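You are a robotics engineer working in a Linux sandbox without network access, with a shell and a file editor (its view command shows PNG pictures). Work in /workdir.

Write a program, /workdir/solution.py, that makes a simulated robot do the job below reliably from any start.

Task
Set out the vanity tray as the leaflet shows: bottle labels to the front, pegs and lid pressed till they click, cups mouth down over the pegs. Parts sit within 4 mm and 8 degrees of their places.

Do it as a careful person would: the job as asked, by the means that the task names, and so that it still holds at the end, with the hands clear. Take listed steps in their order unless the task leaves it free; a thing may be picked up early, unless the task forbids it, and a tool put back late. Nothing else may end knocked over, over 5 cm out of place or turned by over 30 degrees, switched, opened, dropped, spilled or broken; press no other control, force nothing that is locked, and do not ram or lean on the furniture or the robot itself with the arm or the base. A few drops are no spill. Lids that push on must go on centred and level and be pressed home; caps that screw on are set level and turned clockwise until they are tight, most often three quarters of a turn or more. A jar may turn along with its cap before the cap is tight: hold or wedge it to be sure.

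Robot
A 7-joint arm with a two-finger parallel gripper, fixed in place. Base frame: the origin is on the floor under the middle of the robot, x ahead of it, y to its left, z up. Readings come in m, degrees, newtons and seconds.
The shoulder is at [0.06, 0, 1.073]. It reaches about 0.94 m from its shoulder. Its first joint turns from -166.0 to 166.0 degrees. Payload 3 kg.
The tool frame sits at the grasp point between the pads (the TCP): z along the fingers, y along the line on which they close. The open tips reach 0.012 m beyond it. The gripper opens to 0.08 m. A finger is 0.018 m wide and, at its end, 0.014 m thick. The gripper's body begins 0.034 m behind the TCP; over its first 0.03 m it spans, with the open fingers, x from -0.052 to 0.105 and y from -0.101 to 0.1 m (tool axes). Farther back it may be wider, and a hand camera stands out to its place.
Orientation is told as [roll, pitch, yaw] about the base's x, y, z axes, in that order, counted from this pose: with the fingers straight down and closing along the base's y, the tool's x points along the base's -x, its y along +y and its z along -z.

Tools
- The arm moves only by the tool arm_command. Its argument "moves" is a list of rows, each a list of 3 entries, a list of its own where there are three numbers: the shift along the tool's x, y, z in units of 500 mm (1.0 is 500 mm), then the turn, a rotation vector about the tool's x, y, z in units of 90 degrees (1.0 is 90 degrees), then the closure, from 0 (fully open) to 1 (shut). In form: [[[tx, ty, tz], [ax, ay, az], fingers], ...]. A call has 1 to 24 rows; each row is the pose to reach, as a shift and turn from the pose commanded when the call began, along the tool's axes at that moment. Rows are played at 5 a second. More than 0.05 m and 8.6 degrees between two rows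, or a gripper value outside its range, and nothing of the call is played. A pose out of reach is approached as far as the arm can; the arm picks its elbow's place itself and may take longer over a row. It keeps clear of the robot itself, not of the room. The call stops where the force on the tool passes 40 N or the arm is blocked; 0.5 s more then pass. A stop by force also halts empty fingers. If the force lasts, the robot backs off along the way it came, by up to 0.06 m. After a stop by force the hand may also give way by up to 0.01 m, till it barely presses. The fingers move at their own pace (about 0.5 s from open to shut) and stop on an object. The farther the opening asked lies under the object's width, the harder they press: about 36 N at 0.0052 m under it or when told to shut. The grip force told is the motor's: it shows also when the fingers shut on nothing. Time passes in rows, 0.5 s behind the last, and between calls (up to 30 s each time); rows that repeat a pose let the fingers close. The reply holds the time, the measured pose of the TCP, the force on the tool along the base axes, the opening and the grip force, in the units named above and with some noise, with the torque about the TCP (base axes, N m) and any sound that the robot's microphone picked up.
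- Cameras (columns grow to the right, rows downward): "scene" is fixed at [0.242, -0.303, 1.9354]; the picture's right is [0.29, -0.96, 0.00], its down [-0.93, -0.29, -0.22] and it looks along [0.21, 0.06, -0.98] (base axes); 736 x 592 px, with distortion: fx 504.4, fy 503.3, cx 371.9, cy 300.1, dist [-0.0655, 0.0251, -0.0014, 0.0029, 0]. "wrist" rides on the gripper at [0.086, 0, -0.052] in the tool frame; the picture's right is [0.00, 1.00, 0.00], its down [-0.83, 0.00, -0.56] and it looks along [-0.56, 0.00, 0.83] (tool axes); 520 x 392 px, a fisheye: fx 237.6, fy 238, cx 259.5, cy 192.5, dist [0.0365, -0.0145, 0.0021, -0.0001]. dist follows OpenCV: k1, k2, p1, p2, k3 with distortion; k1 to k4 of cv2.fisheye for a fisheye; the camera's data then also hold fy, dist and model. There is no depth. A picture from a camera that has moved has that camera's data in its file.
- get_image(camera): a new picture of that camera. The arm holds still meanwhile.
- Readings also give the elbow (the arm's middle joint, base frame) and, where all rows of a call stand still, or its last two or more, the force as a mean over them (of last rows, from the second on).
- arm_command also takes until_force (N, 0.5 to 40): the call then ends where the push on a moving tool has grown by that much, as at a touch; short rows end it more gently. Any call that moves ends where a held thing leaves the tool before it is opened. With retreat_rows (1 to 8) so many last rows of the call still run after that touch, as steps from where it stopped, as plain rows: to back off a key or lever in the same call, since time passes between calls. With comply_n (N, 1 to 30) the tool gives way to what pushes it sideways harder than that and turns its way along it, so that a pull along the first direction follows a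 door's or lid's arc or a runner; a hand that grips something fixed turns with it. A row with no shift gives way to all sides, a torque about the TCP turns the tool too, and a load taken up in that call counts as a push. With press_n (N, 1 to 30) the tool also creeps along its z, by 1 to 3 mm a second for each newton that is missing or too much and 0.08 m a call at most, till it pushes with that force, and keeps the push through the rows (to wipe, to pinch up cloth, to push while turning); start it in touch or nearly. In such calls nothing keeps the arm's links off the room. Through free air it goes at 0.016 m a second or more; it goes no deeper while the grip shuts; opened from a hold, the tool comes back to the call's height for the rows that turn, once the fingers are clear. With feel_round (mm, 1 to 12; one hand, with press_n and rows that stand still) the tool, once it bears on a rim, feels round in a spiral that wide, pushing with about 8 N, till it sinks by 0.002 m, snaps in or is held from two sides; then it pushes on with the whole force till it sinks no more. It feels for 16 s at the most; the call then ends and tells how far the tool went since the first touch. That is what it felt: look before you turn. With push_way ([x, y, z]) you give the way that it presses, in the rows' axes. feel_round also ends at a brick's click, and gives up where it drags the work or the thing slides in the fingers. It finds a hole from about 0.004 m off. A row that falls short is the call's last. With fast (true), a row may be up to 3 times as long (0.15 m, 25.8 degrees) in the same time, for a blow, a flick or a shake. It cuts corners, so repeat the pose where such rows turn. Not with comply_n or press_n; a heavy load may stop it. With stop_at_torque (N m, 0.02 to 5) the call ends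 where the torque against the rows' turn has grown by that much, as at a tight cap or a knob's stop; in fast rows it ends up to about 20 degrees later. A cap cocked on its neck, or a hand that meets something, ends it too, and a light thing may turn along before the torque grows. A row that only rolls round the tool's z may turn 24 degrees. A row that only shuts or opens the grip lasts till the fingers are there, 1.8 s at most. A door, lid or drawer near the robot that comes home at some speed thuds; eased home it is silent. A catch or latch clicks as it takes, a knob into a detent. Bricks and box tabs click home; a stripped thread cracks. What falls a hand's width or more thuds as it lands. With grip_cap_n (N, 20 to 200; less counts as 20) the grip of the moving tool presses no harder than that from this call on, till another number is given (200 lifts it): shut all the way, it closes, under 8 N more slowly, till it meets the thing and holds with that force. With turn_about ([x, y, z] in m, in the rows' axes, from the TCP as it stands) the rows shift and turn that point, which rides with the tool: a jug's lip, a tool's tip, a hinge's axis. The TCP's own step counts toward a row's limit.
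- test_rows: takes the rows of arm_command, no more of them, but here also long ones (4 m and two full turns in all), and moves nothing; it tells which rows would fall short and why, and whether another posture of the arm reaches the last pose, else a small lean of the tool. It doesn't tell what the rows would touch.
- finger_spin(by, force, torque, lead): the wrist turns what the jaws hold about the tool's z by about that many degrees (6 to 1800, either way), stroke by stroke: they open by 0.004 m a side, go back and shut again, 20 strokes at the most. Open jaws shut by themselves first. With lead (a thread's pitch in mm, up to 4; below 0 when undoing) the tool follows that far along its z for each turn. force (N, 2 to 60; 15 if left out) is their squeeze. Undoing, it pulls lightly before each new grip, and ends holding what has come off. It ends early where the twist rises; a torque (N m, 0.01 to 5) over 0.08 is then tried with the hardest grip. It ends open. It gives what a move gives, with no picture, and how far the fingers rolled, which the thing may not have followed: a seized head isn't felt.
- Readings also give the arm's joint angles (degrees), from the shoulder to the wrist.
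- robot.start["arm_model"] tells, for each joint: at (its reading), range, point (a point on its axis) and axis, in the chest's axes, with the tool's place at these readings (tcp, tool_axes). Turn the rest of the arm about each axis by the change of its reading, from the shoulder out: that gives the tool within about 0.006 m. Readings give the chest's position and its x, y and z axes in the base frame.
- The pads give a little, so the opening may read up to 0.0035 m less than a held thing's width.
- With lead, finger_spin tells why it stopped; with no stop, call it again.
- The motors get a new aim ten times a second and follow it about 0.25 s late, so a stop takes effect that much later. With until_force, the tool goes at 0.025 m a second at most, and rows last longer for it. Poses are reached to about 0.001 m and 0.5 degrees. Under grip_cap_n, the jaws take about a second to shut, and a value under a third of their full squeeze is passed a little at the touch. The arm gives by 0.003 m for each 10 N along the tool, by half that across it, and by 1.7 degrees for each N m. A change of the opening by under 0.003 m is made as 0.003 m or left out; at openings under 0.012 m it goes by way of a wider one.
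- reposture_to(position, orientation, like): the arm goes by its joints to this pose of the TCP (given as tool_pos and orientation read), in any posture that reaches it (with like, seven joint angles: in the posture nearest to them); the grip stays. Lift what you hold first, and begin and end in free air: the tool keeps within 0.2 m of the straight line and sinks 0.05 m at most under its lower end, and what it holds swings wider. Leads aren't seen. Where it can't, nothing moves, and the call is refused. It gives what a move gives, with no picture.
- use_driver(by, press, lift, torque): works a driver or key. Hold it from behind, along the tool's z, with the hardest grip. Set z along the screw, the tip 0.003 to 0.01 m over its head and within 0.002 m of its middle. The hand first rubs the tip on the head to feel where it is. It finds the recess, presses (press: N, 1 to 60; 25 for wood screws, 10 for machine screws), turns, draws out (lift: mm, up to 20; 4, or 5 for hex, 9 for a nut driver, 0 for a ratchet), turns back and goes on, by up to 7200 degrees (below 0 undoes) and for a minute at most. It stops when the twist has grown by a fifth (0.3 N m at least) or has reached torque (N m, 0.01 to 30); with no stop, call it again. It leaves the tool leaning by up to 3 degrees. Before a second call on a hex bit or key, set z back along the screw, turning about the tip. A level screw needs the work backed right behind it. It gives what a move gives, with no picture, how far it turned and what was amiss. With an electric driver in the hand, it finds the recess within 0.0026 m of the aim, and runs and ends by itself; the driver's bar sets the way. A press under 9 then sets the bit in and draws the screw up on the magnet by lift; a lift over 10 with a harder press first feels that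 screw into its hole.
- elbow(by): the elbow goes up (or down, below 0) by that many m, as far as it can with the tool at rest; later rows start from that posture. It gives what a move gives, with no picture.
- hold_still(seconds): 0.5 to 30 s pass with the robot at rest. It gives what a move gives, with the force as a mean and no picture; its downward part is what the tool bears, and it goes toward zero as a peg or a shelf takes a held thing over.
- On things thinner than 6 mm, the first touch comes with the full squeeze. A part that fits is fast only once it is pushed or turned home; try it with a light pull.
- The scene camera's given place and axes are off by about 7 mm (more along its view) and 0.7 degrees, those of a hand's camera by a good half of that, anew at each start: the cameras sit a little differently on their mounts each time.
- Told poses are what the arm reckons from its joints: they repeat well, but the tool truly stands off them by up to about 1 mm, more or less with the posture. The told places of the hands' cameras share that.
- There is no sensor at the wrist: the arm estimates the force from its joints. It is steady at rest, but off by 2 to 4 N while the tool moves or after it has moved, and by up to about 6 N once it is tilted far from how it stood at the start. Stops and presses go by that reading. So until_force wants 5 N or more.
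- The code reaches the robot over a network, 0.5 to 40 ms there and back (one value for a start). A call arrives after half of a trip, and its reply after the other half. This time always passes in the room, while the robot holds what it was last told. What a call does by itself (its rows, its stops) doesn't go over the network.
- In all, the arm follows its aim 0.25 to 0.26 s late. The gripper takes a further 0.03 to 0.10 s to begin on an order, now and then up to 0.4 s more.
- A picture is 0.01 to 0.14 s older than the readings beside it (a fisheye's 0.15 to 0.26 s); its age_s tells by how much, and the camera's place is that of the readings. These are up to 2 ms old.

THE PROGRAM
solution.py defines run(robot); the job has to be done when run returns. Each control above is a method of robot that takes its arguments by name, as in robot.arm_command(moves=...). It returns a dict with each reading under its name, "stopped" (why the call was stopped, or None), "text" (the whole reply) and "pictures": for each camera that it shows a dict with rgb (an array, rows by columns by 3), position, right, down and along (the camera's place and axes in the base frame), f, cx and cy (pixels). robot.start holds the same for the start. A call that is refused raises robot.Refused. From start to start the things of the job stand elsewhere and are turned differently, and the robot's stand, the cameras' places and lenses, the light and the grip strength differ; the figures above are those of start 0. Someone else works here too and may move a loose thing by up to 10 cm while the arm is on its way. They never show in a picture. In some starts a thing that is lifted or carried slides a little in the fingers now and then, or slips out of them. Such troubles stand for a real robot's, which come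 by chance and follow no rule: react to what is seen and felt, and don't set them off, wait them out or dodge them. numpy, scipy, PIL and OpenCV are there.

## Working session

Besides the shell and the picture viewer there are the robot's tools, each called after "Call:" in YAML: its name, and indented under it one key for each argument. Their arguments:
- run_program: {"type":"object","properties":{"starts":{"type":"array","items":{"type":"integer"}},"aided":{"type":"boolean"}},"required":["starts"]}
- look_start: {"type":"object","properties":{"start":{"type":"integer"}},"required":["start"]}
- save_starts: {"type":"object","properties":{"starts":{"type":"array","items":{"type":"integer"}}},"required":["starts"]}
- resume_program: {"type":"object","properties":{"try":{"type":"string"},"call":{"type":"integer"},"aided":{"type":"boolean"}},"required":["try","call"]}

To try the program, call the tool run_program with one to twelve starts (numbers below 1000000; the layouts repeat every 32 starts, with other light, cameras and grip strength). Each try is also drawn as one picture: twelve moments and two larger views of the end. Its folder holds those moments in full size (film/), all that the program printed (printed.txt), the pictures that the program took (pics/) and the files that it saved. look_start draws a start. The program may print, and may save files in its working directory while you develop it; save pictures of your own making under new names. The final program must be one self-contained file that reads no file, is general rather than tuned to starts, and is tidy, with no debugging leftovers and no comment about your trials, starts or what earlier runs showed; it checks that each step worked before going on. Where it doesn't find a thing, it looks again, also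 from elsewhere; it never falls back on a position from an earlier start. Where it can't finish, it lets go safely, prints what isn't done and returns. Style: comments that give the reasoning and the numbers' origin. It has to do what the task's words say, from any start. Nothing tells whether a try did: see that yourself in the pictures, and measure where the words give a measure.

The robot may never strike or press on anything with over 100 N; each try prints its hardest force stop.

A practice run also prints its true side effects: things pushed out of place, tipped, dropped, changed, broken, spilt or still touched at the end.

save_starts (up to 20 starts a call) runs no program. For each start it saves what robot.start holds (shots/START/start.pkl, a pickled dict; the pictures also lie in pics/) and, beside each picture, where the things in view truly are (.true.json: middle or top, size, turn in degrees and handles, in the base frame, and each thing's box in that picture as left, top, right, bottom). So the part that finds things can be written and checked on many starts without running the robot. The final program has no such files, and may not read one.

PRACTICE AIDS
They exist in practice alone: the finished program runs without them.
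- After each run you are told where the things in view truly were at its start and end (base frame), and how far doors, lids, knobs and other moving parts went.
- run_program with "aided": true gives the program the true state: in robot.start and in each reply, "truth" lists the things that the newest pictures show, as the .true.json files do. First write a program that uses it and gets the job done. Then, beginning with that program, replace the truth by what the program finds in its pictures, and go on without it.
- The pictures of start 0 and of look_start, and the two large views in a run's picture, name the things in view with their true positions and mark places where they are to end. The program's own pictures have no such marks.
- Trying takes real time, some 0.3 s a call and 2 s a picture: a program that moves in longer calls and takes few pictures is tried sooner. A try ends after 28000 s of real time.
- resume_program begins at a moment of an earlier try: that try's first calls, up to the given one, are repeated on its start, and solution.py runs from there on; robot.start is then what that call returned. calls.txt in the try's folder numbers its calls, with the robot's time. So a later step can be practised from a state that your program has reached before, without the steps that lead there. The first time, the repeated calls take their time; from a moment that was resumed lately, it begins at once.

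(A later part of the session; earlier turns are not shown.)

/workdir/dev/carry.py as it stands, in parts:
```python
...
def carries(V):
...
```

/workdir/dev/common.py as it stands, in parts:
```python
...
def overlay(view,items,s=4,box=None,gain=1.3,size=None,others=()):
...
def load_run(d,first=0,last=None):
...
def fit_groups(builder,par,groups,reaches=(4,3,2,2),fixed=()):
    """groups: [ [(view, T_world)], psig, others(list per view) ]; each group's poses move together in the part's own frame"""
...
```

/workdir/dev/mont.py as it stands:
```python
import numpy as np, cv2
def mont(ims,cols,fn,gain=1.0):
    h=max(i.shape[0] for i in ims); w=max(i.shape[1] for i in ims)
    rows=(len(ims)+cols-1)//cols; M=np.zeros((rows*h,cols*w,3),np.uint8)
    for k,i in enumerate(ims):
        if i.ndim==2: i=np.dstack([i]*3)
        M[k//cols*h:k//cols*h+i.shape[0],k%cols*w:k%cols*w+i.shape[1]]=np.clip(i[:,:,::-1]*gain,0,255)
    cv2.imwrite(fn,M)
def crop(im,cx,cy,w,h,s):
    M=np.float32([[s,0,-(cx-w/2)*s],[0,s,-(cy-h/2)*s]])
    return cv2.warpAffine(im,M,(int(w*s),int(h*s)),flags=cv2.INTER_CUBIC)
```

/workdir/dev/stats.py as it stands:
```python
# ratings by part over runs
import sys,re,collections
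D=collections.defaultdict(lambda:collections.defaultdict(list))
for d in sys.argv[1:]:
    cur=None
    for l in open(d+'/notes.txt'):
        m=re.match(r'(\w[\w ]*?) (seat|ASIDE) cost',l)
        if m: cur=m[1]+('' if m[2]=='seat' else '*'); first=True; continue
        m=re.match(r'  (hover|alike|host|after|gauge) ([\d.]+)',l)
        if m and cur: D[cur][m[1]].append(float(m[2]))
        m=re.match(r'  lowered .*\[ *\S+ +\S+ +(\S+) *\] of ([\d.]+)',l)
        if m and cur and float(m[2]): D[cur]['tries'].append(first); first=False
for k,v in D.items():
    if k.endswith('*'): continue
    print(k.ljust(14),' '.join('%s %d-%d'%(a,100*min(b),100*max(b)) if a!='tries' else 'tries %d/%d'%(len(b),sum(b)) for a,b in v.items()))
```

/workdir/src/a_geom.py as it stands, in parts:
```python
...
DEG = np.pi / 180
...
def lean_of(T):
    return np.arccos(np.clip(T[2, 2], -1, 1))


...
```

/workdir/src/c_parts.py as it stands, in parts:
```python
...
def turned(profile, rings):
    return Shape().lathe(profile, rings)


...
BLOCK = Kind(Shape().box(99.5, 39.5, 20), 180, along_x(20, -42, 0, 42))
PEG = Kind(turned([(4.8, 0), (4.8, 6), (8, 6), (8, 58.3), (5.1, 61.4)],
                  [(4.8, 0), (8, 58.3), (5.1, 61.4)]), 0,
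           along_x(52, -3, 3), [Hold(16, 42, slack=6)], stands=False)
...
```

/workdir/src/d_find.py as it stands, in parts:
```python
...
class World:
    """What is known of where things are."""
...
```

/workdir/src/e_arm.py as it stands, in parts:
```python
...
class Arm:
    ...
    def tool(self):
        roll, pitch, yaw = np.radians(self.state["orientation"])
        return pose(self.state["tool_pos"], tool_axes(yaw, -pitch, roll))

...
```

Call:
run_program:
  starts: [33,36,6,8]
  aided: true

```text
start 33: the program crashed; ended at 1186 s after 898 calls; force stops 0; side effects: vt card is still touched; picture: runs/022_start33/film.png
truly, at the start (base frame, m): hand wash dispenser middle [0.344, 0.558, 0.835], turned -9.0 degrees; amenity caddy middle [0.27, 0.489, 0.771], turned -42.0 degrees; shower cap carton middle [0.132, 0.677, 0.79], turned 161.0 degrees; cotton bud carton middle [0.104, 0.593, 0.79], turned -55.0 degrees; teal dental kit middle [0.312, 0.711, 0.84], turned 47.0 degrees; comb carton middle [0.285, 0.682, 0.82], turned 47.0 degrees; orange dental kit middle [0.262, 0.657, 0.84], turned 47.0 degrees; welcome sign middle [0.153, 0.536, 0.785], turned 47.0 degrees; rinse cup middle [0.743, 0.099, 0.782], turned -3.0 degrees; rinse cup middle [0.797, 0.195, 0.782], turned -46.0 degrees; shampoo miniature middle [0.563, 0.098, 0.781], turned 45.0 degrees; conditioner miniature middle [0.412, 0.278, 0.781], turned -165.0 degrees; shower gel miniature middle [0.535, 0.187, 0.781], turned -167.0 degrees; body lotion miniature middle [0.313, 0.264, 0.781], turned -136.0 degrees; china soap dish middle [0.327, 0.368, 0.751], turned -27.0 degrees; lavender soap middle [0.511, 0.673, 0.75], turned -41.0 degrees
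truly, at the end (base frame, m): hand wash dispenser middle [0.47, 0.507, 0.845], turned -46.0 degrees; amenity caddy middle [0.545, 0.439, 0.781], turned -44.0 degrees; shower cap carton middle [0.519, 0.446, 0.805], turned 136.0 degrees; cotton bud carton middle [0.553, 0.413, 0.805], turned -44.0 degrees; teal dental kit middle [0.531, 0.47, 0.85], turned -45.0 degrees; comb carton middle [0.554, 0.448, 0.83], turned -45.0 degrees; orange dental kit middle [0.576, 0.426, 0.85], turned -44.0 degrees; welcome sign middle [0.152, 0.536, 0.785], turned 48.0 degrees; rinse cup middle [0.721, 0.263, 0.792], turned -1.0 degrees; rinse cup middle [0.664, 0.319, 0.792], turned -90.0 degrees; shampoo miniature middle [0.473, 0.381, 0.791], turned -46.0 degrees; conditioner miniature middle [0.505, 0.35, 0.791], turned -45.0 degrees; shower gel miniature middle [0.537, 0.318, 0.791], turned -45.0 degrees; body lotion miniature middle [0.569, 0.286, 0.791], turned -45.0 degrees; china soap dish middle [0.417, 0.438, 0.761], turned 135.0 degrees; lavender soap middle [0.418, 0.438, 0.774], turned -45.0 degrees
    u, s, vh = gufunc(a, signature=signature)
               ~~~~~~^^^^^^^^^^^^^^^^^^^^^^^^
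    raise LinAlgError("SVD did not converge")
numpy.linalg.LinAlgError: SVD did not converge

Traceback (most recent call last):
  File "solution.py", line 1994, in run
    _run(_Spy(robot))
    ~~~~^^^^^^^^^^^^^
  File "solution.py", line 1941, in run
    Job(robot).work()
    ~~~~~~~~~~~~~~~^^
  File "solution.py", line 1933, in work
    self.see_to(part)
    ~~~~~~~~~~~^^^^^^
  File "solution.py", line 1988, in _see2
    _see(self, thing)
    ~~~~^^^^^^^^^^^^^
  File "solution.py", line 1904, in see_to
    self.set_down(move.place)
    ~~~~~~~~~~~~~^^^^^^^^^^^^
  File "solution.py", line 1813, in set_down
    self.travel(self.clear_of(self.aim(place), 0.04))
    ~~~~~~~~~~~^^^^^^^^^^^^^^^^^^^^^^^^^^^^^^^^^^^^^^
  File "solution.py", line 1516, in travel
    route = self.route(goal)
  File "solution.py", line 1511, in route
    return plan_route(arm.chain, terrain, arm.tool, arm.joints, goal, np.vstack([skin, self.load.skin()]))
  File "solution.py", line 1208, in plan_route
    end_joints, reached = chain.solve(goal[None])
                          ~~~~~~~~~~~^^^^^^^^^^^^
  File "solution.py", line 1016, in solve
    turn = Rotation.from_matrix(tools[busy, :3, :3] @ R.transpose(0, 2, 1)).as_rotvec()
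           ~~~~~~~~~~~~~~~~~~~~^^^^^^^^^^^^^^^^^^^^^^^^^^^^^^^^^^^^^^^^^^^^
  File "scipy/spatial/transform/_rotation.pyx", line 1159, in scipy.spatial.transform._rotation.Rotation.from_matrix
numpy.linalg.LinAlgError: SVD did not converge

start 36: the program crashed; ended at 1158 s after 834 calls; force stops 0; side effects: vt card is still touched; picture: runs/022_start36/film.png
truly, at the start (base frame, m): hand wash dispenser middle [0.644, 0.463, 0.835], turned 69.0 degrees; amenity caddy middle [0.35, 0.409, 0.771], turned 66.0 degrees; shower cap carton middle [0.466, 0.658, 0.79], turned 106.0 degrees; cotton bud carton middle [0.563, 0.56, 0.79], turned 92.0 degrees; teal dental kit middle [0.326, 0.66, 0.84], turned 57.0 degrees; comb carton middle [0.305, 0.626, 0.82], turned 57.0 degrees; orange dental kit middle [0.286, 0.598, 0.84], turned 57.0 degrees; welcome sign middle [0.199, 0.46, 0.785], turned 57.0 degrees; rinse cup middle [0.77, -0.031, 0.782], turned -44.0 degrees; rinse cup middle [0.874, 0.04, 0.782], turned 136.0 degrees; shampoo miniature middle [0.541, 0.115, 0.781], turned -78.0 degrees; conditioner miniature middle [0.449, 0.146, 0.781], turned -120.0 degrees; shower gel miniature middle [0.508, 0.033, 0.781], turned 32.0 degrees; body lotion miniature middle [0.407, 0.193, 0.781], turned -12.0 degrees; china soap dish middle [0.24, 0.317, 0.751], turned -173.0 degrees; lavender soap middle [0.337, 0.238, 0.75], turned -36.0 degrees
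truly, at the end (base frame, m): hand wash dispenser middle [0.506, 0.399, 0.845], turned -44.0 degrees; amenity caddy middle [0.58, 0.332, 0.781], turned -44.0 degrees; shower cap carton middle [0.554, 0.339, 0.805], turned 136.0 degrees; cotton bud carton middle [0.587, 0.306, 0.805], turned 135.0 degrees; teal dental kit middle [0.566, 0.363, 0.85], turned -45.0 degrees; comb carton middle [0.588, 0.341, 0.83], turned -45.0 degrees; orange dental kit middle [0.611, 0.319, 0.85], turned -45.0 degrees; welcome sign middle [0.199, 0.46, 0.785], turned 57.0 degrees; rinse cup middle [0.755, 0.157, 0.792], turned -44.0 degrees; rinse cup middle [0.874, 0.04, 0.782], turned 136.0 degrees; shampoo miniature middle [0.51, 0.276, 0.791], turned -46.0 degrees; conditioner miniature middle [0.54, 0.244, 0.791], turned -46.0 degrees; shower gel miniature middle [0.572, 0.212, 0.791], turned -46.0 degrees; body lotion miniature middle [0.405, 0.203, 0.754], turned 31.0 degrees; china soap dish middle [0.452, 0.332, 0.761], turned 135.0 degrees; lavender soap middle [0.453, 0.332, 0.774], turned -45.0 degrees
    u, s, vh = gufunc(a, signature=signature)
               ~~~~~~^^^^^^^^^^^^^^^^^^^^^^^^
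    raise LinAlgError("SVD did not converge")
numpy.linalg.LinAlgError: SVD did not converge

Traceback (most recent call last):
  File "solution.py", line 1994, in run
    _run(_Spy(robot))
    ~~~~^^^^^^^^^^^^^
  File "solution.py", line 1941, in run
    Job(robot).work()
    ~~~~~~~~~~~~~~~^^
  File "solution.py", line 1933, in work
    self.see_to(part)
    ~~~~~~~~~~~^^^^^^
  File "solution.py", line 1988, in _see2
    _see(self, thing)
    ~~~~^^^^^^^^^^^^^
  File "solution.py", line 1904, in see_to
    self.set_down(move.place)
    ~~~~~~~~~~~~~^^^^^^^^^^^^
  File "solution.py", line 1813, in set_down
    self.travel(self.clear_of(self.aim(place), 0.04))
    ~~~~~~~~~~~^^^^^^^^^^^^^^^^^^^^^^^^^^^^^^^^^^^^^^
  File "solution.py", line 1516, in travel
    route = self.route(goal)
  File "solution.py", line 1511, in route
    return plan_route(arm.chain, terrain, arm.tool, arm.joints, goal, np.vstack([skin, self.load.skin()]))
  File "solution.py", line 1208, in plan_route
    end_joints, reached = chain.solve(goal[None])
                          ~~~~~~~~~~~^^^^^^^^^^^^
  File "solution.py", line 1016, in solve
    turn = Rotation.from_matrix(tools[busy, :3, :3] @ R.transpose(0, 2, 1)).as_rotvec()
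           ~~~~~~~~~~~~~~~~~~~~^^^^^^^^^^^^^^^^^^^^^^^^^^^^^^^^^^^^^^^^^^^^
  File "scipy/spatial/transform/_rotation.pyx", line 1159, in scipy.spatial.transform._rotation.Rotation.from_matrix
numpy.linalg.LinAlgError: SVD did not converge

start 6: the program crashed; ended at 1700 s after 1058 calls; force stops 0; side effects: none; picture: runs/022_start6/film.png
truly, at the start (base frame, m): hand wash dispenser middle [0.209, 0.524, 0.835], turned 159.0 degrees; amenity caddy middle [0.621, 0.478, 0.771], turned 34.0 degrees; shower cap carton middle [0.497, 0.456, 0.79], turned -4.0 degrees; cotton bud carton middle [0.446, 0.627, 0.79], turned -138.0 degrees; teal dental kit middle [0.36, 0.516, 0.84], turned 45.0 degrees; comb carton middle [0.332, 0.488, 0.82], turned 45.0 degrees; orange dental kit middle [0.308, 0.464, 0.84], turned 45.0 degrees; welcome sign middle [0.194, 0.348, 0.785], turned 45.0 degrees; rinse cup middle [0.785, -0.066, 0.782], turned -47.0 degrees; rinse cup middle [0.885, 0.006, 0.782], turned 91.0 degrees; shampoo miniature middle [0.775, -0.206, 0.781], turned 108.0 degrees; conditioner miniature middle [0.302, 0.136, 0.781], turned -29.0 degrees; shower gel miniature middle [0.499, -0.027, 0.781], turned -147.0 degrees; body lotion miniature middle [0.602, -0.182, 0.781], turned 53.0 degrees; china soap dish middle [0.287, 0.282, 0.751], turned 129.0 degrees; lavender soap middle [0.45, 0.069, 0.75], turned -125.0 degrees
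truly, at the end (base frame, m): hand wash dispenser middle [0.505, 0.329, 0.845], turned -46.0 degrees; amenity caddy middle [0.58, 0.261, 0.781], turned -45.0 degrees; shower cap carton middle [0.554, 0.268, 0.805], turned -45.0 degrees; cotton bud carton middle [0.587, 0.235, 0.805], turned -45.0 degrees; teal dental kit middle [0.567, 0.292, 0.85], turned -45.0 degrees; comb carton middle [0.59, 0.27, 0.83], turned -45.0 degrees; orange dental kit middle [0.611, 0.247, 0.85], turned -45.0 degrees; welcome sign middle [0.192, 0.349, 0.785], turned 45.0 degrees; rinse cup middle [0.785, -0.066, 0.782], turned -47.0 degrees; rinse cup middle [0.699, 0.143, 0.792], turned 92.0 degrees; shampoo miniature middle [0.509, 0.205, 0.791], turned -42.0 degrees; conditioner miniature middle [0.541, 0.173, 0.791], turned -43.0 degrees; shower gel miniature middle [0.572, 0.141, 0.791], turned -43.0 degrees; body lotion miniature middle [0.605, 0.109, 0.791], turned -46.0 degrees; china soap dish middle [0.453, 0.261, 0.761], turned -45.0 degrees; lavender soap middle [0.453, 0.262, 0.774], turned 135.0 degrees
^^^^^^^^^^^^^^^^^^^^^^^^^^
  File "solution.py", line 1957, in call
    if len(_LOG["calls"]) > 1300 or sum(x.startswith("TROUBLE") for x in _NOTES) > 7: raise SystemError("dev guard")
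                                                                                      ^^^^^^^^^^^^^^^^^^^^^^^^^^^^^^
SystemError: dev guard

Traceback (most recent call last):
  File "solution.py", line 1903, in see_to
    self.take(move)
    ~~~~~~~~~^^^^^^
  File "solution.py", line 1681, in take
    raise Trouble(f"the fingers did not close on the {thing.name}")
<run_path>.Trouble: the fingers did not close on the right peg

During handling of the above exception, another exception occurred:

Traceback (most recent call last):
  File "solution.py", line 1994, in run
    _run(_Spy(robot))
    ~~~~^^^^^^^^^^^^^
  File "solution.py", line 1941, in run
    Job(robot).work()
    ~~~~~~~~~~~~~~~^^
  File "solution.py", line 1933, in work
    self.see_to(part)
    ~~~~~~~~~~~^^^^^^
  File "solution.py", line 1988, in _see2
    _see(self, thing)
    ~~~~^^^^^^^^^^^^^
  File "solution.py", line 1908, in see_to
    self.recover()
    ~~~~~~~~~~~~^^
  File "solution.py", line 1863, in recover
    arm.set_opening(min(max(arm.opening, arm.width + 8 * MM), FULL_OPENING))
    ~~~~~~~~~~~~~~~^^^^^^^^^^^^^^^^^^^^^^^^^^^^^^^^^^^^^^^^^^^^^^^^^^^^^^^^^
  File "solution.py", line 1114, in set_opening
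    self.command([np.zeros(6)] * 2, **options)
    ~~~~~~~~~~~~^^^^^^^^^^^^^^^^^^^^^^^^^^^^^^
  File "solution.py", line 1084, in command
    self.state = self.robot.arm_command(
                 ~~~~~~~~~~~~~~~~~~~~~~^
  File "solution.py", line 1957, in call
    if len(_LOG["calls"]) > 1300 or sum(x.startswith("TROUBLE") for x in _NOTES) > 7: raise SystemError("dev guard")
                                                                                      ^^^^^^^^^^^^^^^^^^^^^^^^^^^^^^
SystemError: dev guard

start 8: the program ran to its end; ended at 1638 s after 1180 calls; force stops 0; side effects: none; picture: runs/022_start8/film.png
truly, at the start (base frame, m): hand wash dispenser middle [0.117, 0.588, 0.835], turned 131.0 degrees; amenity caddy middle [0.328, 0.482, 0.771], turned -152.0 degrees; shower cap carton middle [0.052, 0.523, 0.79], turned 132.0 degrees; cotton bud carton middle [0.059, 0.451, 0.79], turned 167.0 degrees; teal dental kit middle [0.29, 0.587, 0.84], turned 45.0 degrees; comb carton middle [0.261, 0.559, 0.82], turned 45.0 degrees; orange dental kit middle [0.237, 0.535, 0.84], turned 45.0 degrees; welcome sign middle [0.123, 0.419, 0.785], turned 45.0 degrees; rinse cup middle [0.685, -0.002, 0.782], turned -52.0 degrees; rinse cup middle [0.825, 0.131, 0.782], turned -146.0 degrees; shampoo miniature middle [0.54, 0.017, 0.781], turned 111.0 degrees; conditioner miniature middle [0.176, 0.344, 0.781], turned 179.0 degrees; shower gel miniature middle [0.381, 0.147, 0.781], turned -157.0 degrees; body lotion miniature middle [0.481, 0.04, 0.781], turned -131.0 degrees; china soap dish middle [0.266, 0.304, 0.751], turned -78.0 degrees; lavender soap middle [0.295, 0.162, 0.75], turned -127.0 degrees
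truly, at the end (base frame, m): hand wash dispenser middle [0.435, 0.401, 0.845], turned -46.0 degrees; amenity caddy middle [0.51, 0.332, 0.781], turned -45.0 degrees; shower cap carton middle [0.484, 0.339, 0.805], turned 135.0 degrees; cotton bud carton middle [0.516, 0.306, 0.805], turned 135.0 degrees; teal dental kit middle [0.497, 0.363, 0.85], turned -45.0 degrees; comb carton middle [0.52, 0.341, 0.83], turned -45.0 degrees; orange dental kit middle [0.542, 0.319, 0.85], turned -45.0 degrees; welcome sign middle [0.599, 0.112, 0.79], turned -45.0 degrees; rinse cup middle [0.685, 0.156, 0.792], turned -53.0 degrees; rinse cup middle [0.825, 0.131, 0.782], turned -146.0 degrees; shampoo miniature middle [0.438, 0.276, 0.791], turned -45.0 degrees; conditioner miniature middle [0.47, 0.244, 0.791], turned -45.0 degrees; shower gel miniature middle [0.502, 0.212, 0.791], turned -39.0 degrees; body lotion miniature middle [0.534, 0.181, 0.791], turned -45.0 degrees; china soap dish middle [0.382, 0.332, 0.761], turned 136.0 degrees; lavender soap middle [0.383, 0.332, 0.774], turned 134.0 degrees
left peg: the left peg does not go in.
While putting the left peg back: there is no way to get there.
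yellow carton: the yellow carton does not go in.
There is no way to take the left peg and set it in.
Not done: ['left peg', 'left cup']
```

```bash
cd /workdir; for r in runs/022_*; do echo "== $r"; grep -n -B1 -A0 "nan" $r/notes.txt | head -5; awk '/^left cup/{exit} {print}' $r/notes.txt | head -40 | cut -c1-150; done; python3 dev/stats.py runs/022_*
```

```text
== runs/022_start33
308-  hover 0.78 [0.7 0.3 0.2] 0.0
309:  closed w2.5 f27.8 s0.00 [nan nan nan]
calibrated 0.984 [-0.7 -0.9 -0.5]
calibrated 0.984 [ 0.  0. -0.]
left peg seat cost 0.3 w 16 [150.   8.] call 31
  hover 0.59 [ 1.2 -0.9 -0.4] -0.0
  closed w15.1 f26.8 s0.31 [-0.1 -0.4  0. ]
  gauge 0.39 [-0.3 -0.1 -0. ] slid 0.56 [-3.6 -0.3  0.4] 45
  felt -1.6 48
  poor 0.39 turned 0.79 [-2.4 -0.3 -0.9] 0
  host 0.91 tray [-0.2  0.7  0.6]
  lowered [0.2 0.5] [-0.2  0.7 -5. ] of 6.0 [-1.8, 1.0, 1.4] 55
  pressed False [-0.5 -1.  -4.4] [-1.3, -2.2, 0.2]
  gauge 0.54 [ 0.2  0.8 -0.8] slid 0.69 [ 2.9  0.9 -1.5] 61
  felt -1.4 64
  host 0.83 tray [0.5 0.2 0.1]
  lowered [ 0.4 -0.1] [ 0.3 -0.  -5.1] of 6.0 [-1.6, -0.2, 1.0] 70
  pressed False [-0.4 -0.7 -5. ] [-0.3, -1.3, 3.6]
  gauge 0.60 [ 0.7  0.3 -0.3] slid 0.62 [ 0.9  0.3 -0.2] 76
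  felt -0.9 79
  host 0.90 tray [-0.2 -0.4 -0.2]
  lowered [-0.1  0.6] [-0.   0.7 -5.4] of 6.0 [-2.3, 0.3, -0.2] 86
  pressed False [-1.1 -0.1 -5.3] [-1.3, 0.9, 2.1]
  gauge 0.65 [ 0.5  0.1 -0.2] slid 0.65 [ 0.7  0.1 -0.1] 92
  felt -0.5 95
  host 0.67 tray [-0.4  0.6 -0.2]
  lowered [0.  0.1] [-0.1  0.2 -5.6] of 6.0 [-2.9, -0.4, 0.4] 100
  pressed False [-0.4 -0.3 -5.6] [-1.9, 0.8, 1.1]
  gauge 0.69 [ 0.7  0.1 -0.3] slid 0.72 [ 0.8  0.1 -0.1] 106
  felt -0.1 109
  host 0.91 tray [ 0.5 -0.4  0. ]
  lowered [-0.1 -0.4] [-0.3 -0.3 -5.8] of 6.0 [-2.4, 1.8, 0.7] 114
  pressed False [-0.7 -0.3 -5.7] [-2.1, -1.3, 3.2]
  gauge 0.73 [ 0.3 -0.  -0. ] slid 0.81 [ 3.   0.1 -0.8] 120
  felt -0.3 123
  host 0.81 tray [-0.3  0.5 -0.1]
  lowered [ 0.1 -0.5] [-0.3 -0.2 -5.8] of 6.0 [-2.8, 0.0, 0.5] 130
  pressed False [-0.2 -0.7 -5.6] [-0.2, 0.4, 0.9]
  gauge 0.71 [ 0.2 -0.  -0.2] slid 0.82 [ 2.9  0.1 -0.9] 136
  felt -0.4 139
  host 0.89 tray [ 0.6 -0.8 -0. ]
  lowered [ 0.  -0.2] [-0.3 -0.2 -5.8] of 6.0 [-2.2, -0.4, -0.2] 144
== runs/022_start36
270-  hover 0.90 [ 1.   1.7 -0.1] -0.2
271:  closed w2.5 f35.9 s0.00 [nan nan nan]
calibrated 0.979 [-1.  -0.3  0.3]
calibrated 0.978 [ 0.2  0.  -0.1]
left peg seat cost 0.0 w 16 [15. -0.] call 32
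  hover 0.51 [-0.5 -0.6 -0.1] -0.0
  closed w14.9 f35.6 s0.64 [-0.6 -0.  -0.6]
  gauge 0.80 [-1.4  0.1  0.2] slid 0.77 [-2.2  0.1  0.9] 46
  host 0.76 tray [ 0.9  0.2 -0.2]
  lowered [ 0.9 -0.5] [ 0.5  0.4 -6.1] of 6.0 [-1.3, 0.4, 0.9] 52
  pressed False [-2.7  0.3 -5.5] [-1.3, -0.1, 1.9]
  gauge 0.54 [-0.  -0.4 -0.1] slid 0.79 [ 3.  -0.4  0.1] 58
  felt 0.2 61
  host 0.80 tray [ 0.1 -0.   0.2]
  lowered [ 0.3 -0.2] [-0.  -0.3 -6. ] of 6.0 [-1.2, 1.0, 0.8] 66
  pressed False [-1.3  0.2 -5.5] [-1.0, 0.2, 0.8]
  gauge 0.47 [0.4 0.  0.2] slid 0.75 [ 6.2 -0.1 -0.5] 72
  felt 0.0 75
  host 0.81 tray [-0.1 -0.2 -0.5]
  lowered [ 0.9 -0.7] [ 0.5 -0.6 -6.1] of 6.0 [0.2, 1.2, 1.0] 82
  pressed False [-2.9 -0.4 -5.8] [-0.1, 1.1, 2.3]
  gauge 0.48 [0.3 0.  0. ] slid 0.76 [ 6.1 -0.2  2.6] 88
  felt 0.2 91
  host 0.79 tray [0.1 0.2 0.6]
  lowered [-0.1 -0.1] [-0.4  0.1 -5.6] of 6.0 [-0.8, -0.4, -0.1] 96
  pressed False [-1.1  0.7 -4.8] [-0.7, 0.0, 0.1]
  gauge 0.47 [ 0.3  0.1 -0. ] slid 0.56 [ 4.9 -0.1  7. ] 102
  felt -0.7 105
  host 0.79 tray [-0.2 -0.1 -0.1]
  lowered [-0.1 -0.6] [ 0.2  0.6 -5.2] of 6.0 [-0.8, 0.7, 1.5] 112
  pressed False [-4.3  1.  -4.4] [-0.3, 1.1, 1.0]
  gauge 0.45 [0.5 0.1 0.1] slid 0.46 [ 3.  -0.1 15.3] 118
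  felt -1.5 121
  poor 0.45 turned 0.70 [12.4 -0.2  1.4] 13
  host 0.80 tray [0.2 0.1 0.1]
  lowered [0.2 0.2] [-0.6 -0.4 -4.2] of 6.0 [-0.1, 1.1, 1.1] 126
  pressed False [-6.5  2.5 -1.2] [-1.9, 0.9, 3.7]
  gauge 0.34 [0.5 0.4 0. ] slid 0.44 [ 5.1  0.2 -0.9] 132
  felt -5.0 135
  poor 0.24 turned 0.46 [12.9 -0.1  6.6] 12
  host 0.68 tray [0.6 0.5 1. ]
  lowered [0.2 0.3] [-0.3  0.4 -4.9] of 6.0 [-1.0, 1.2, 0.0] 140
== runs/022_start6
calibrated 0.988 [-1.2 -0.6 -0.3]
calibrated 0.988 [-0. -0. -0.]
left peg seat cost 2.5 w 16 [-90. -24.] call 34
   review right peg 0.02 at 0.28 38
   relocate peg block 0.83 [-0.1  0.3  0.5]
   relocate right peg 0.68 [  7.5  -0.6 -13.8]
left peg seat cost 1.8 w 16 [ 90. -16.] call 53
   review right peg 0.04 at 0.28 55
   relocate right peg 0.48 [-2.2  0.6 -0.1]
left peg seat cost 1.8 w 16 [ 90. -16.] call 61
  hover 0.77 [-0.3  1.  -0.1] -0.0
  closed w15.0 f39.7 s0.79 [-0.3  0.2 -0.1]
  gauge 0.91 [-0.1  0.2  0. ] slid 0.93 [-0.4  0.2  0.3] 74
  host 0.96 tray [0.6 0.7 0.1]
  lowered [-0.  -0.3] [-0.1 -0.4 -4.3] of 6.0 [-1.9, -1.6, 0.0] 78
   HEARD snap call 79
  pressed True [-2.3 -2.5  0.4] [-0.4, -0.5, 0.4]
  after 0.69 rival 0.00 [ 1.2  1.1 -0. ] 1.4
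right peg seat cost 2.5 w 16 [150. -24.] call 82
  hover 0.13 [ 0.5 -0.8 -0. ] 0.0
   relocate right peg 0.74 [-4.6  1.8  0. ]
right peg seat cost 1.9 w 16 [150. -24.] call 92
  hover 0.32 [ 0.2 -0.3 -0. ] 0.0
  closed w15.0 f39.6 s0.21 [0.  0.  0.1]
  gauge 0.13 [0. 0. 0.] slid 0.33 [-5.9  0.3  6.2] 105
  felt -11.1 107
  poor 0.18 turned 0.65 [ 5.9 -0.2  0.5] 9
  host 0.97 tray [-0.3 -0.4  0.2]
  lowered [-0.1  0.1] [-0.2 -0.2 -3.5] of 6.0 [-1.9, -0.7, 3.3] 112
  pressed False [-0.5 -0.3 -3.4] [1.1, -0.1, 0.5]
  gauge 0.60 [-0.  -0.1 -0.1] slid 0.81 [-2.8 -0.  -2.6] 118
  felt -2.3 121
  host 0.96 tray [0.2 0.3 0.2]
  lowered [ 0.3 -0.2] [ 0.  -0.3 -3.4] of 6.0 [-0.7, -0.3, 2.3] 127
  pressed False [-0.1 -0.7 -3.3] [-1.8, -0.7, 3.6]
  gauge 0.59 [-0.  -0.1 -0.1] slid 0.81 [-2.   0.  -2.5] 133
  felt -2.2 136
  host 0.98 tray [ 0.3 -0.1  0. ]
  lowered [0.1 0.2] [ 0.5  0.2 -3.1] of 6.0 [-0.2, 1.1, 1.3] 143
  pressed False [ 0.4  0.3 -3.1] [-0.9, 0.4, 4.4]
== runs/022_start8
calibrated 0.981 [-1.  -0.7  0.4]
calibrated 0.979 [ 0.1  0.1 -0.2]
left peg seat cost 0.0 w 16 [15. -0.] call 34
  hover 0.33 [-0.7 -1.1  0. ] -0.0
  closed w15.0 f40.6 s0.66 [-0.5  0.2 -0.6]
  gauge 0.83 [-0.9 -0.3  0.1] slid 0.85 [-1.3 -0.3  0.5] 47
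  host 0.80 tray [ 0.8 -0.4 -0.3]
  lowered [-0.5  0. ] [ 0.2  0.1 -5.5] of 6.0 [-0.7, 0.4, 3.8] 53
  pressed False [-0.7  0.4 -5. ] [0.1, -0.3, 3.1]
  gauge 0.84 [ 1.8 -0.1 -0.4] slid 0.85 [ 2.  -0.1 -0.2] 59
  felt -0.7 62
  host 0.83 tray [0.2 0.2 0.1]
  lowered [0.5 0.1] [ 0.5  0.3 -5.4] of 6.0 [-0.2, 0.0, 1.9] 69
  pressed False [-1.1  0.6 -5.1] [0.1, -0.3, 1.6]
  gauge 0.54 [ 0.1 -0.  -0.3] slid 0.86 [ 2.7 -0.1 -0.3] 75
  felt -0.8 78
  host 0.81 tray [ 0.1  0.2 -0. ]
  lowered [0.7 0. ] [-0.  -0.2 -5.3] of 6.0 [0.5, 0.5, 2.6] 85
  pressed False [-1.6  0.3 -4.9] [-0.2, 1.0, 3.5]
  gauge 0.51 [ 0.   0.1 -0.2] slid 0.86 [ 5.9 -0.1 -1.1] 91
  felt -0.6 94
  host 0.83 tray [-0.4 -0.2 -0.1]
  lowered [ 0.6 -0.4] [ 0.2 -0.3 -5.4] of 6.0 [0.9, -0.5, 2.1] 101
  pressed False [-0.6  0.2 -5. ] [-0.9, -0.8, 2.5]
  gauge 0.51 [-0.   0.1 -0.3] slid 0.71 [ 5.3 -0.1  2. ] 107
  felt -1.1 110
  host 0.79 tray [0.1 0.1 0.3]
  lowered [ 0.3 -0.2] [-0.7  0.  -4.9] of 6.0 [-1.5, -0.9, 3.4] 115
  pressed False [-3.5  0.8 -4.2] [-1.5, -0.2, 1.0]
  gauge 0.51 [ 0.2  0.  -0.3] slid 0.52 [ 2.2 -0.1  6.3] 121
  felt -1.7 124
  host 0.82 tray [ 0.3  0.  -0.3]
  lowered [0.2 0. ] [ 0.2  0.1 -4.7] of 6.0 [-1.0, 0.4, 2.7] 130
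  pressed False [-0.7  0.5 -4.1] [-1.2, 0.5, 4.6]
  gauge 0.47 [ 0.3 -0.1 -0.3] slid 0.49 [ 3.3 -0.1 11. ] 136
  felt -1.9 139
  host 0.79 tray [-0.1  0.1  0.2]
  lowered [-0.  0.] [-0.2 -0.1 -4. ] of 6.0 [1.0, 0.3, 2.8] 145
  pressed False [-3.6  1.3 -2.6] [-0.7, 0.1, -0.1]
  gauge 0.30 [ 0.3 -0.3 -0.1] slid 0.47 [ 4.4 -0.  14. ] 151
left peg       hover 2-77 gauge 15-93 host 0-96 tries 51/5 after 40-69
right peg      hover 1-47 gauge 13-83 host 83-100 tries 21/4 after 23-62
left cup       hover 41-63 gauge 86-91 host 79-85 tries 2/2 after 56-75
right cup      hover 59-71 gauge 91-95 host 87-95 tries 3/3 after 57-65
jar            hover 35-49 gauge 60-95 host 76-83 tries 4/4 after 25-57
lid            hover 57-61 gauge 25-56 host 30-85 tries 7/4 after 43-55
caddy          hover 55-65 alike 49400-53300 gauge 65-74 host 72-93 tries 4/4 after 35-59
yellow carton  hover 84-90 gauge 20-99 host 48-96 tries 20/5 after 53-96
pink carton    hover 66-84 gauge 82-95 host 6-93 tries 4/4 after 80-95
orange kit     hover 85-91 gauge 93-96 host 11-98 tries 4/4 after 64-77
comb           hover 63-79 gauge 76-95 host 7-100 tries 15/4 after 0-85
teal kit       hover 83-89 gauge 90-93 host 3-98 tries 4/4 after 55-72
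dispenser      hover 35-56 alike 28400-33700 gauge 64-72 host 95-96 tries 4/4 after 39-63
dish           hover 47-69 gauge 61-97 host 77-90 tries 4/4 after 56-77
soap           hover 50-68 gauge 38-74 host 46-97 tries 4/4 after 35-56
shampoo        hover 62-75 gauge 82-99 host 75-95 tries 4/4 after 38-72
conditioner    hover 60-84 gauge 94-98 host 81-92 tries 4/4 after 44-81
shower gel     hover 33-63 gauge 79-87 host 56-90 tries 4/4 after 44-57
body lotion    hover 56-79 gauge 45-96 host 65-88 tries 19/4 after 15-79
sign           hover 7-90 host 92-92 tries 1/1 after 89-89
```

```bash
cd /workdir; cat dev/show.py; cat > tmp/q.py <<'E'
exec(open('/workdir/dev/common.py').read()); exec(open('/workdir/dev/carry.py').read())
note=lambda *a:None
ims=[]; W=World()
for d,k in [('runs/022_start33',0),('runs/022_start36',0),('runs/022_start8',0),('runs/022_start6',1)]:
    L,V=load_run(d,0,60); cs=[c for c in carries(V) if 'peg' in c['name']]; c=cs[min(k,len(cs)-1)]
    th=W.things[c['name']]; g=c['all']; row=[]
    row.append(overlay(c['hover'][-1],[(PEG.shape,c['closed'].meta['poses'][th.name])],size=400,gain=1.2))
    row.append(overlay(c['closed'],[(PEG.shape,c['closed'].tool@c['closed'].meta['held'])],size=400,gain=1.2))
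    row.append(overlay(g[1],[(PEG.shape,g[1].tool@g[1].meta['held'])],size=400,gain=1.2))
    row.append(overlay(g[1],[(PEG.shape,g[1].tool@g[2].meta['held'])],size=400,gain=1.2) if len(g)>2 else row[-1])
    ims.append(np.hstack([cv2.resize(i,(400,400)) for i in row]))
cv2.imwrite('tmp/o.png',np.vstack(ims)[:,:,::-1])
E
python3 tmp/q.py
```

```text
# dev/show.py RUN THINGS call... : the pictures with the believed poses drawn in (as believed at the next picture); Z=zoom
exec(open('/workdir/dev/common.py').read())
L,V=load_run(sys.argv[1]); W=make_things(); ims=[]
names=sys.argv[2].split(','); calls=list(map(int,sys.argv[3:])); Z=os.environ.get('Z')
for i,v in enumerate(V):
    if v.meta['call'] in calls or (len(calls)==2 and calls[1]<0 and calls[0]<=v.meta['call']<=-calls[1]):
        nxt=V[min(i+1,len(V)-1)].meta; items=[]
        for n in names:
            T=v.tool@(nxt['held'] if nxt['holding']==n else v.meta['held']) if v.meta['holding']==n else v.meta['poses'][n]
            if T is not None: items.append((W[n].kind.shape,T))
        if Z: im=judge(v,*items[0],size=400)
        else: im=overlay(v,items,s=1.1,box=(260,196,440,392))
        cv2.putText(im,str(v.meta['call']),(5,20),0,0.7,(255,255,0),2); ims.append(im)
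mont(ims,int(os.environ.get('C',3)),'tmp/o.png')
```

View /workdir/tmp/o.png

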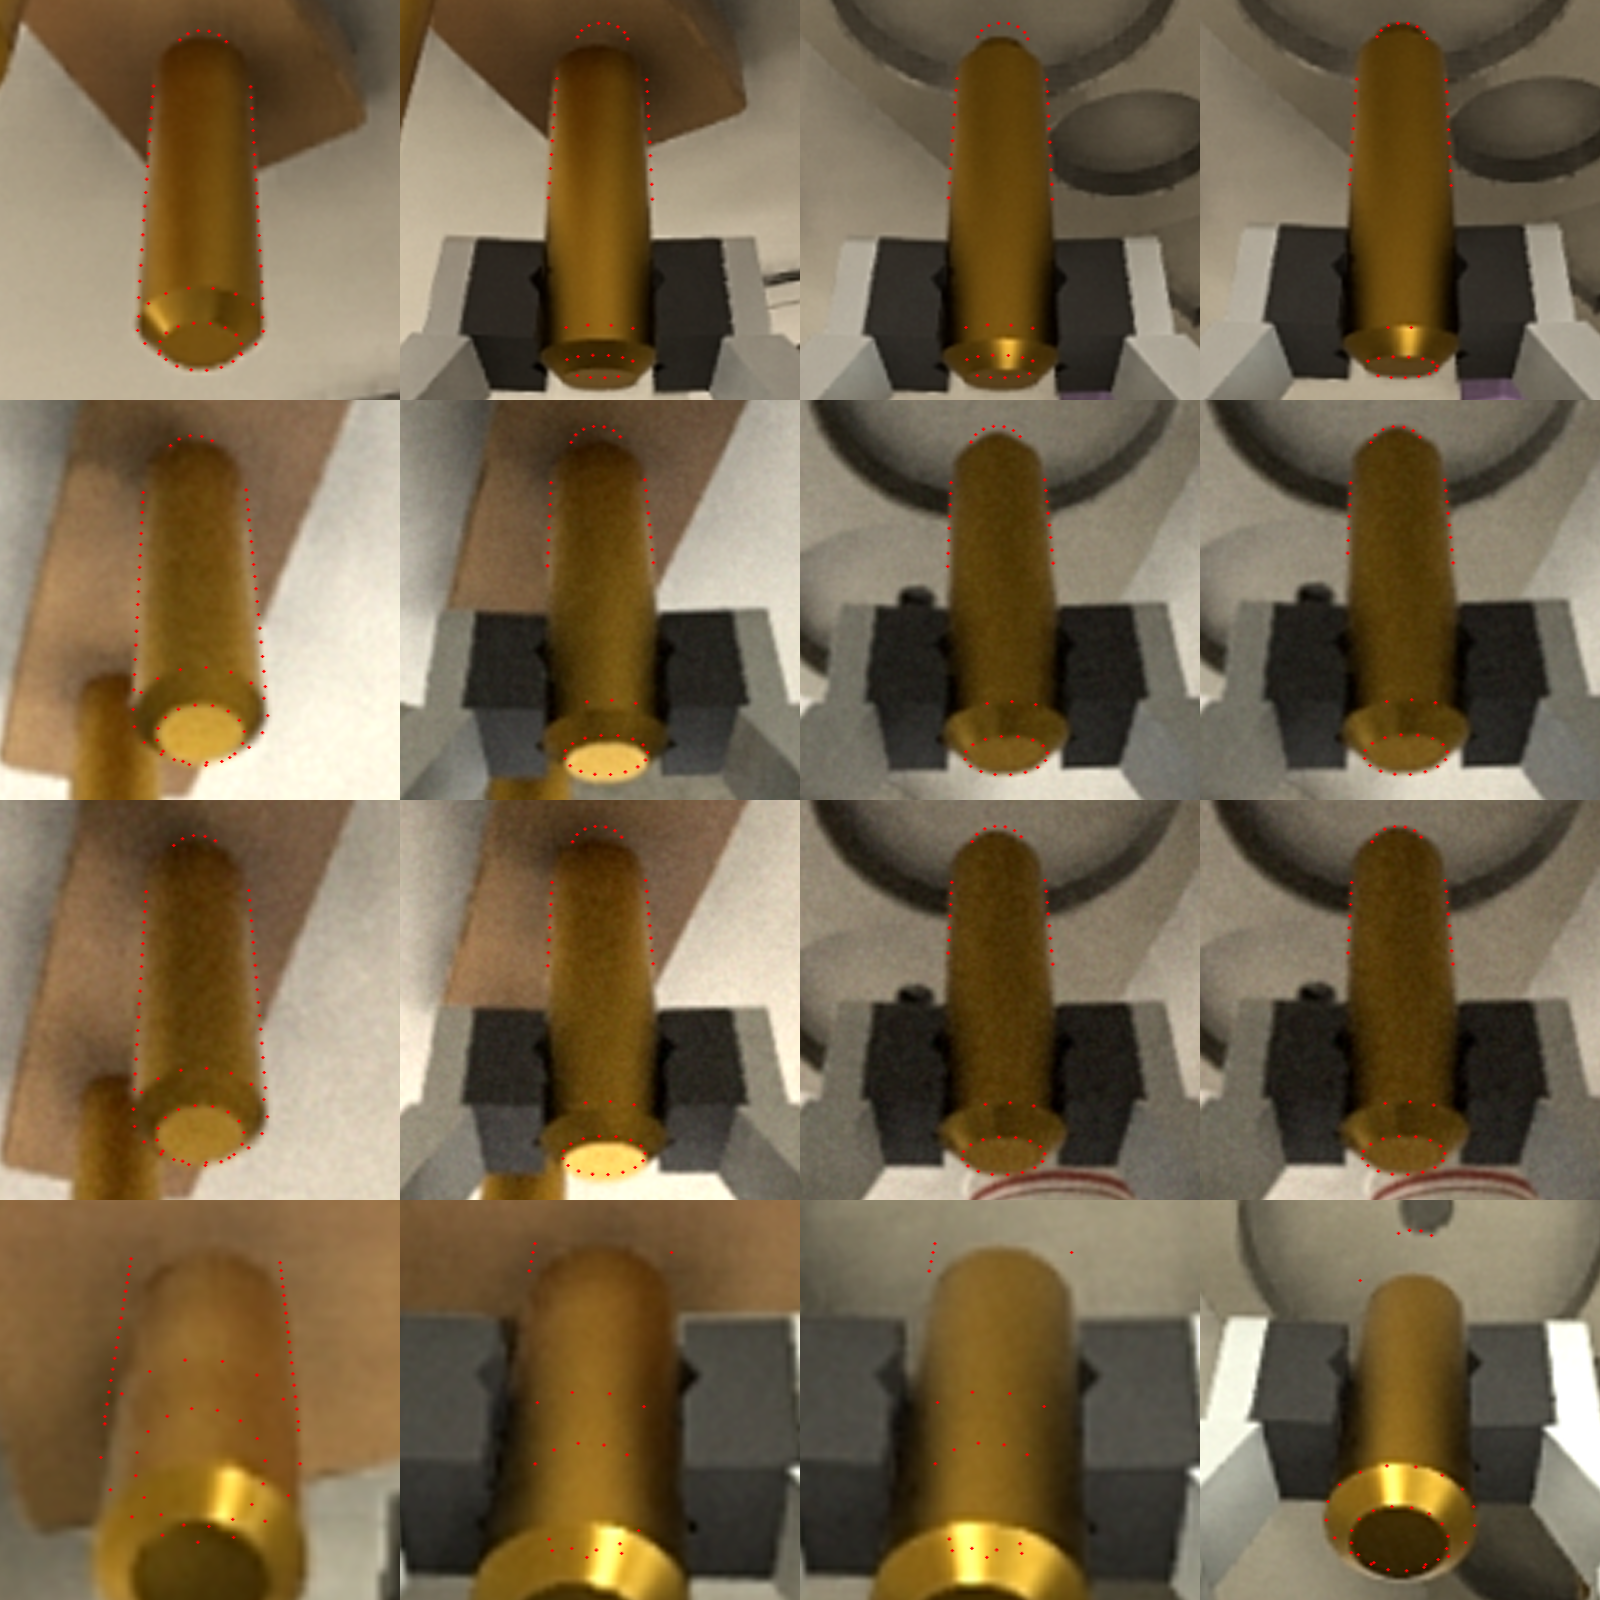

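```bash
cd /workdir; cat > tmp/q.py <<'E'
exec(open('/workdir/dev/common.py').read()); exec(open('/workdir/dev/carry.py').read())
note=lambda *a:None
ims=[]; W=World()
def build(r=8,rs=7.8,zs=6.2,zb=58.3,rt=5.1,zt=61.4):
    return turned([(4.8,0),(4.8,zs),(r,zs),(r,zb),(rt,zt)],[(rs,zs),(r,zb),(rt,zt)])
groups=[]
for d in ['runs/022_start33','runs/022_start36','runs/022_start8','runs/022_start6']:
    L,V=load_run(d,0,120); cs=[c for c in carries(V) if 'peg' in c['name']]
    c=cs[0]; oth=lambda v:[(W.things[k].kind.shape,p) for k,p in v.meta['poses'].items() if k!=c['name'] and p is not None]
    held=c['all'][0].meta['held']
    groups.append(([(v,v.tool@held,oth(v)) for v in c['gauge']],(2,1,.3,.2,.3,0)))
par,D=fit_groups(build,dict(r=8,rs=7.8,zs=6.2,zb=58.3,rt=5.1,zt=61.4),groups,reaches=(7,5,3,2,2),fixed=('zs',))
for g,dd in zip(groups,D): ims.append(overlay(g[0][1][0],[(build(**par),g[0][1][1]@dd)],size=480,gain=1.2))
L,V=load_run('runs/022_start6',0,20)
for v in V[14:18]:
    print(v.meta['call'],v.meta['poses']['right peg'][:3,3],v.meta['poses']['peg block'][:3,3],lean_of(v.meta['poses']['right peg'])/DEG)
    ims.append(overlay(v,[(PEG.shape,v.meta['poses']['right peg']),(PEG.shape,v.meta['poses']['left peg']),(BLOCK.shape,v.meta['poses']['peg block'])],size=480,gain=1.2))
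mont([cv2.resize(i,(480,480)) for i in ims],4,'tmp/o.png')
E
python3 tmp/q.py; for r in runs/022_*; do echo "== $r"; grep -n "TROUBLE\|relocate\|review\|poor\|felt\|ASIDE" $r/notes.txt | grep -v "^.\{1,3\}:  felt" | cut -c1-110 | tail -22; done
```

```text
   r=7.8(0.1) rs=7.6(0.2) zb=58.6(0.3) rt=5.0(0.1) zt=61.8(0.2) support 0.84 [[-0.8, 0.7, 1.0], [0.3, 0.1, -0.5], [-0.3, -0.5, -0.1], [-0.4, 0.1, -0.1]]
38 [ 0.8902 -0.1698  0.7531] [ 0.897  -0.1466  0.7392] 0.32171644049717313
41 [ 0.8902 -0.1698  0.7531] [ 0.897  -0.1466  0.7392] 0.32171644049717313
45 [ 0.8902 -0.1698  0.7531] [ 0.897  -0.1466  0.7392] 0.32171644049717313
49 [ 0.9037 -0.123   0.7536] [ 0.8969 -0.1463  0.7397] 0.32171644049717313
== runs/022_start33
8:  poor 0.39 turned 0.79 [-2.4 -0.3 -0.9] 0
87:TROUBLE the left peg does not go in 283
93:  poor 0.13 turned 0.90 [ 6.4  0.2 11.1] 3
132:TROUBLE the hand met something on its way down 411
134:   review left cup 0.03 at 0.22 415
135:   relocate left cup 0.65 [ 27.3 -45.8  -0.5]
163:  poor 0.37 turned 0.44 [-2.8 -0.1  0.8] 5
170:  poor 0.25 turned 0.49 [-3.7 -0.2  1.5] 6
177:  poor 0.44 turned 0.57 [-5.1 -0.5 -0.3] 9
184:  poor 0.41 turned 0.52 [-2.6 -0.6 -0.2] 6
191:caddy ASIDE cost 9.4 w 58 [  0. -48.] call 570
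== runs/022_start36
32:  poor 0.45 turned 0.70 [12.4 -0.2  1.4] 13
38:  poor 0.24 turned 0.46 [12.9 -0.1  6.6] 12
44:  poor 0.11 turned 0.36 [-5.8 -0.4 10.5] 10
50:  poor 0.15 turned 0.40 [-7.1 -0.2 10. ] 10
56:  poor 0.09 turned 0.37 [-6.9  0.2  6. ] 10
62:  poor 0.10 turned 0.37 [-4.8  0.1  7.9] 5
68:  poor 0.13 turned 0.38 [-4.2  0.1 10.9] 1
74:  poor 0.20 turned 0.36 [-4.1 -0.  14.3] 6
76:TROUBLE held as it is now, it leaves the hand no room 223
78:  poor 0.29 turned 0.39 [-2.8 -0.5 12.6] 4
80:   relocate left peg 0.06 [-25.3 -37.  -18.8]
81:   relocate left peg 0.04 [-145.9  109.4  -18.8]
82:   relocate left peg 0.04 [-146.3  111.1  -18.8]
85:TROUBLE lost left peg
183:soap ASIDE cost 4.2 w 34 [180. -24.] call 530
193:  poor 0.38 turned 0.51 [-0.7 -0.1 -1.7] 2
254:TROUBLE the body lotion does not go in 769
262:   review body lotion 0.00 at 0.24 792
263:   relocate body lotion 0.24 [18.2 -9.9 -0.1]
264:   relocate body lotion 0.26 [ 11.7 -18.   -0. ]
265:   relocate body lotion 0.18 [-10.5  19.7  -0. ]
267:TROUBLE lost body lotion
== runs/022_start6
289:   relocate sign 0.30 [-54.  -47.1  -0. ]
291:   review sign 0.21 at 0.24 906
293:   relocate sign 0.32 [-47.1 -48.1  -0. ]
298:TROUBLE the fingers did not close on the sign 924
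301:   relocate sign 0.43 [100.7 103.4  -0.1]
303:   review sign 0.15 at 0.24 941
305:   relocate sign 0.37 [-89.5 -86.6  -0. ]
307:   review sign 0.17 at 0.24 952
309:   relocate sign 0.41 [108.  117.3   0. ]
311:   review sign 0.19 at 0.24 962
313:   relocate sign 0.32 [-88.1 -94.8  -0. ]
316:   relocate sign 0.29 [57.1 53.8  0. ]
319:TROUBLE the fingers did not close on the sign 987
321:   review sign 0.19 at 0.25 992
323:   relocate sign 0.30 [-33.  -28.6  -0. ]
326:   relocate sign 0.27 [-72.5 -73.    0. ]
327:   relocate sign 0.28 [-48.8 -47.1  -0. ]
330:   relocate sign 0.38 [112.5 115.6   0. ]
332:   review sign 0.24 at 0.24 1026
334:   relocate sign 0.31 [-50.6 -54.7  -0. ]
337:   relocate sign 0.32 [-34.3 -35.   -0. ]
340:TROUBLE the fingers did not close on the right peg 1058
== runs/022_start8
87:   relocate left peg 0.27 [ 26.9 -18.5  -8.2]
88:   relocate left peg 0.32 [ 28.8 -18.7  -8.2]
91:   relocate left peg 0.33 [ 0.1 -1.7  0. ]
94:   relocate left peg 0.34 [-0.2 -0.2 -0. ]
97:   relocate left peg 0.30 [ 0.4  0.7 -0. ]
100:   relocate left peg 0.35 [-0.3 -0.2  0. ]
103:   relocate left peg 0.30 [-0.1 -0.7  0. ]
106:   relocate left peg 0.29 [-0.1  0.7 -0. ]
109:   relocate left peg 0.35 [ 1.1 -0.6  0. ]
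112:   relocate left peg 0.28 [-1.1 -0.   0. ]
115:   relocate left peg 0.37 [ 1.  -0.1  0. ]
118:   relocate left peg 0.30 [ 8.   3.6 -0. ]
121:   relocate left peg 0.31 [-9.9 -1.  -0. ]
124:   relocate left peg 0.33 [-0.1 -0.5  0. ]
127:   relocate left peg 0.32 [ 4.9  2.8 -0. ]
130:   relocate left peg 0.33 [ 5.2 -1.3  0. ]
133:   relocate left peg 0.25 [0.6 0.2 0. ]
134:   relocate left peg 0.30 [-9.2 -3.5  0.1]
179:caddy ASIDE cost 7.4 w 58 [180. -32.] call 574
224:TROUBLE the yellow carton does not go in 755
226:  poor 0.20 turned 0.84 [16.6  0.2 -3.9] 11
358:TROUBLE no way left peg
```

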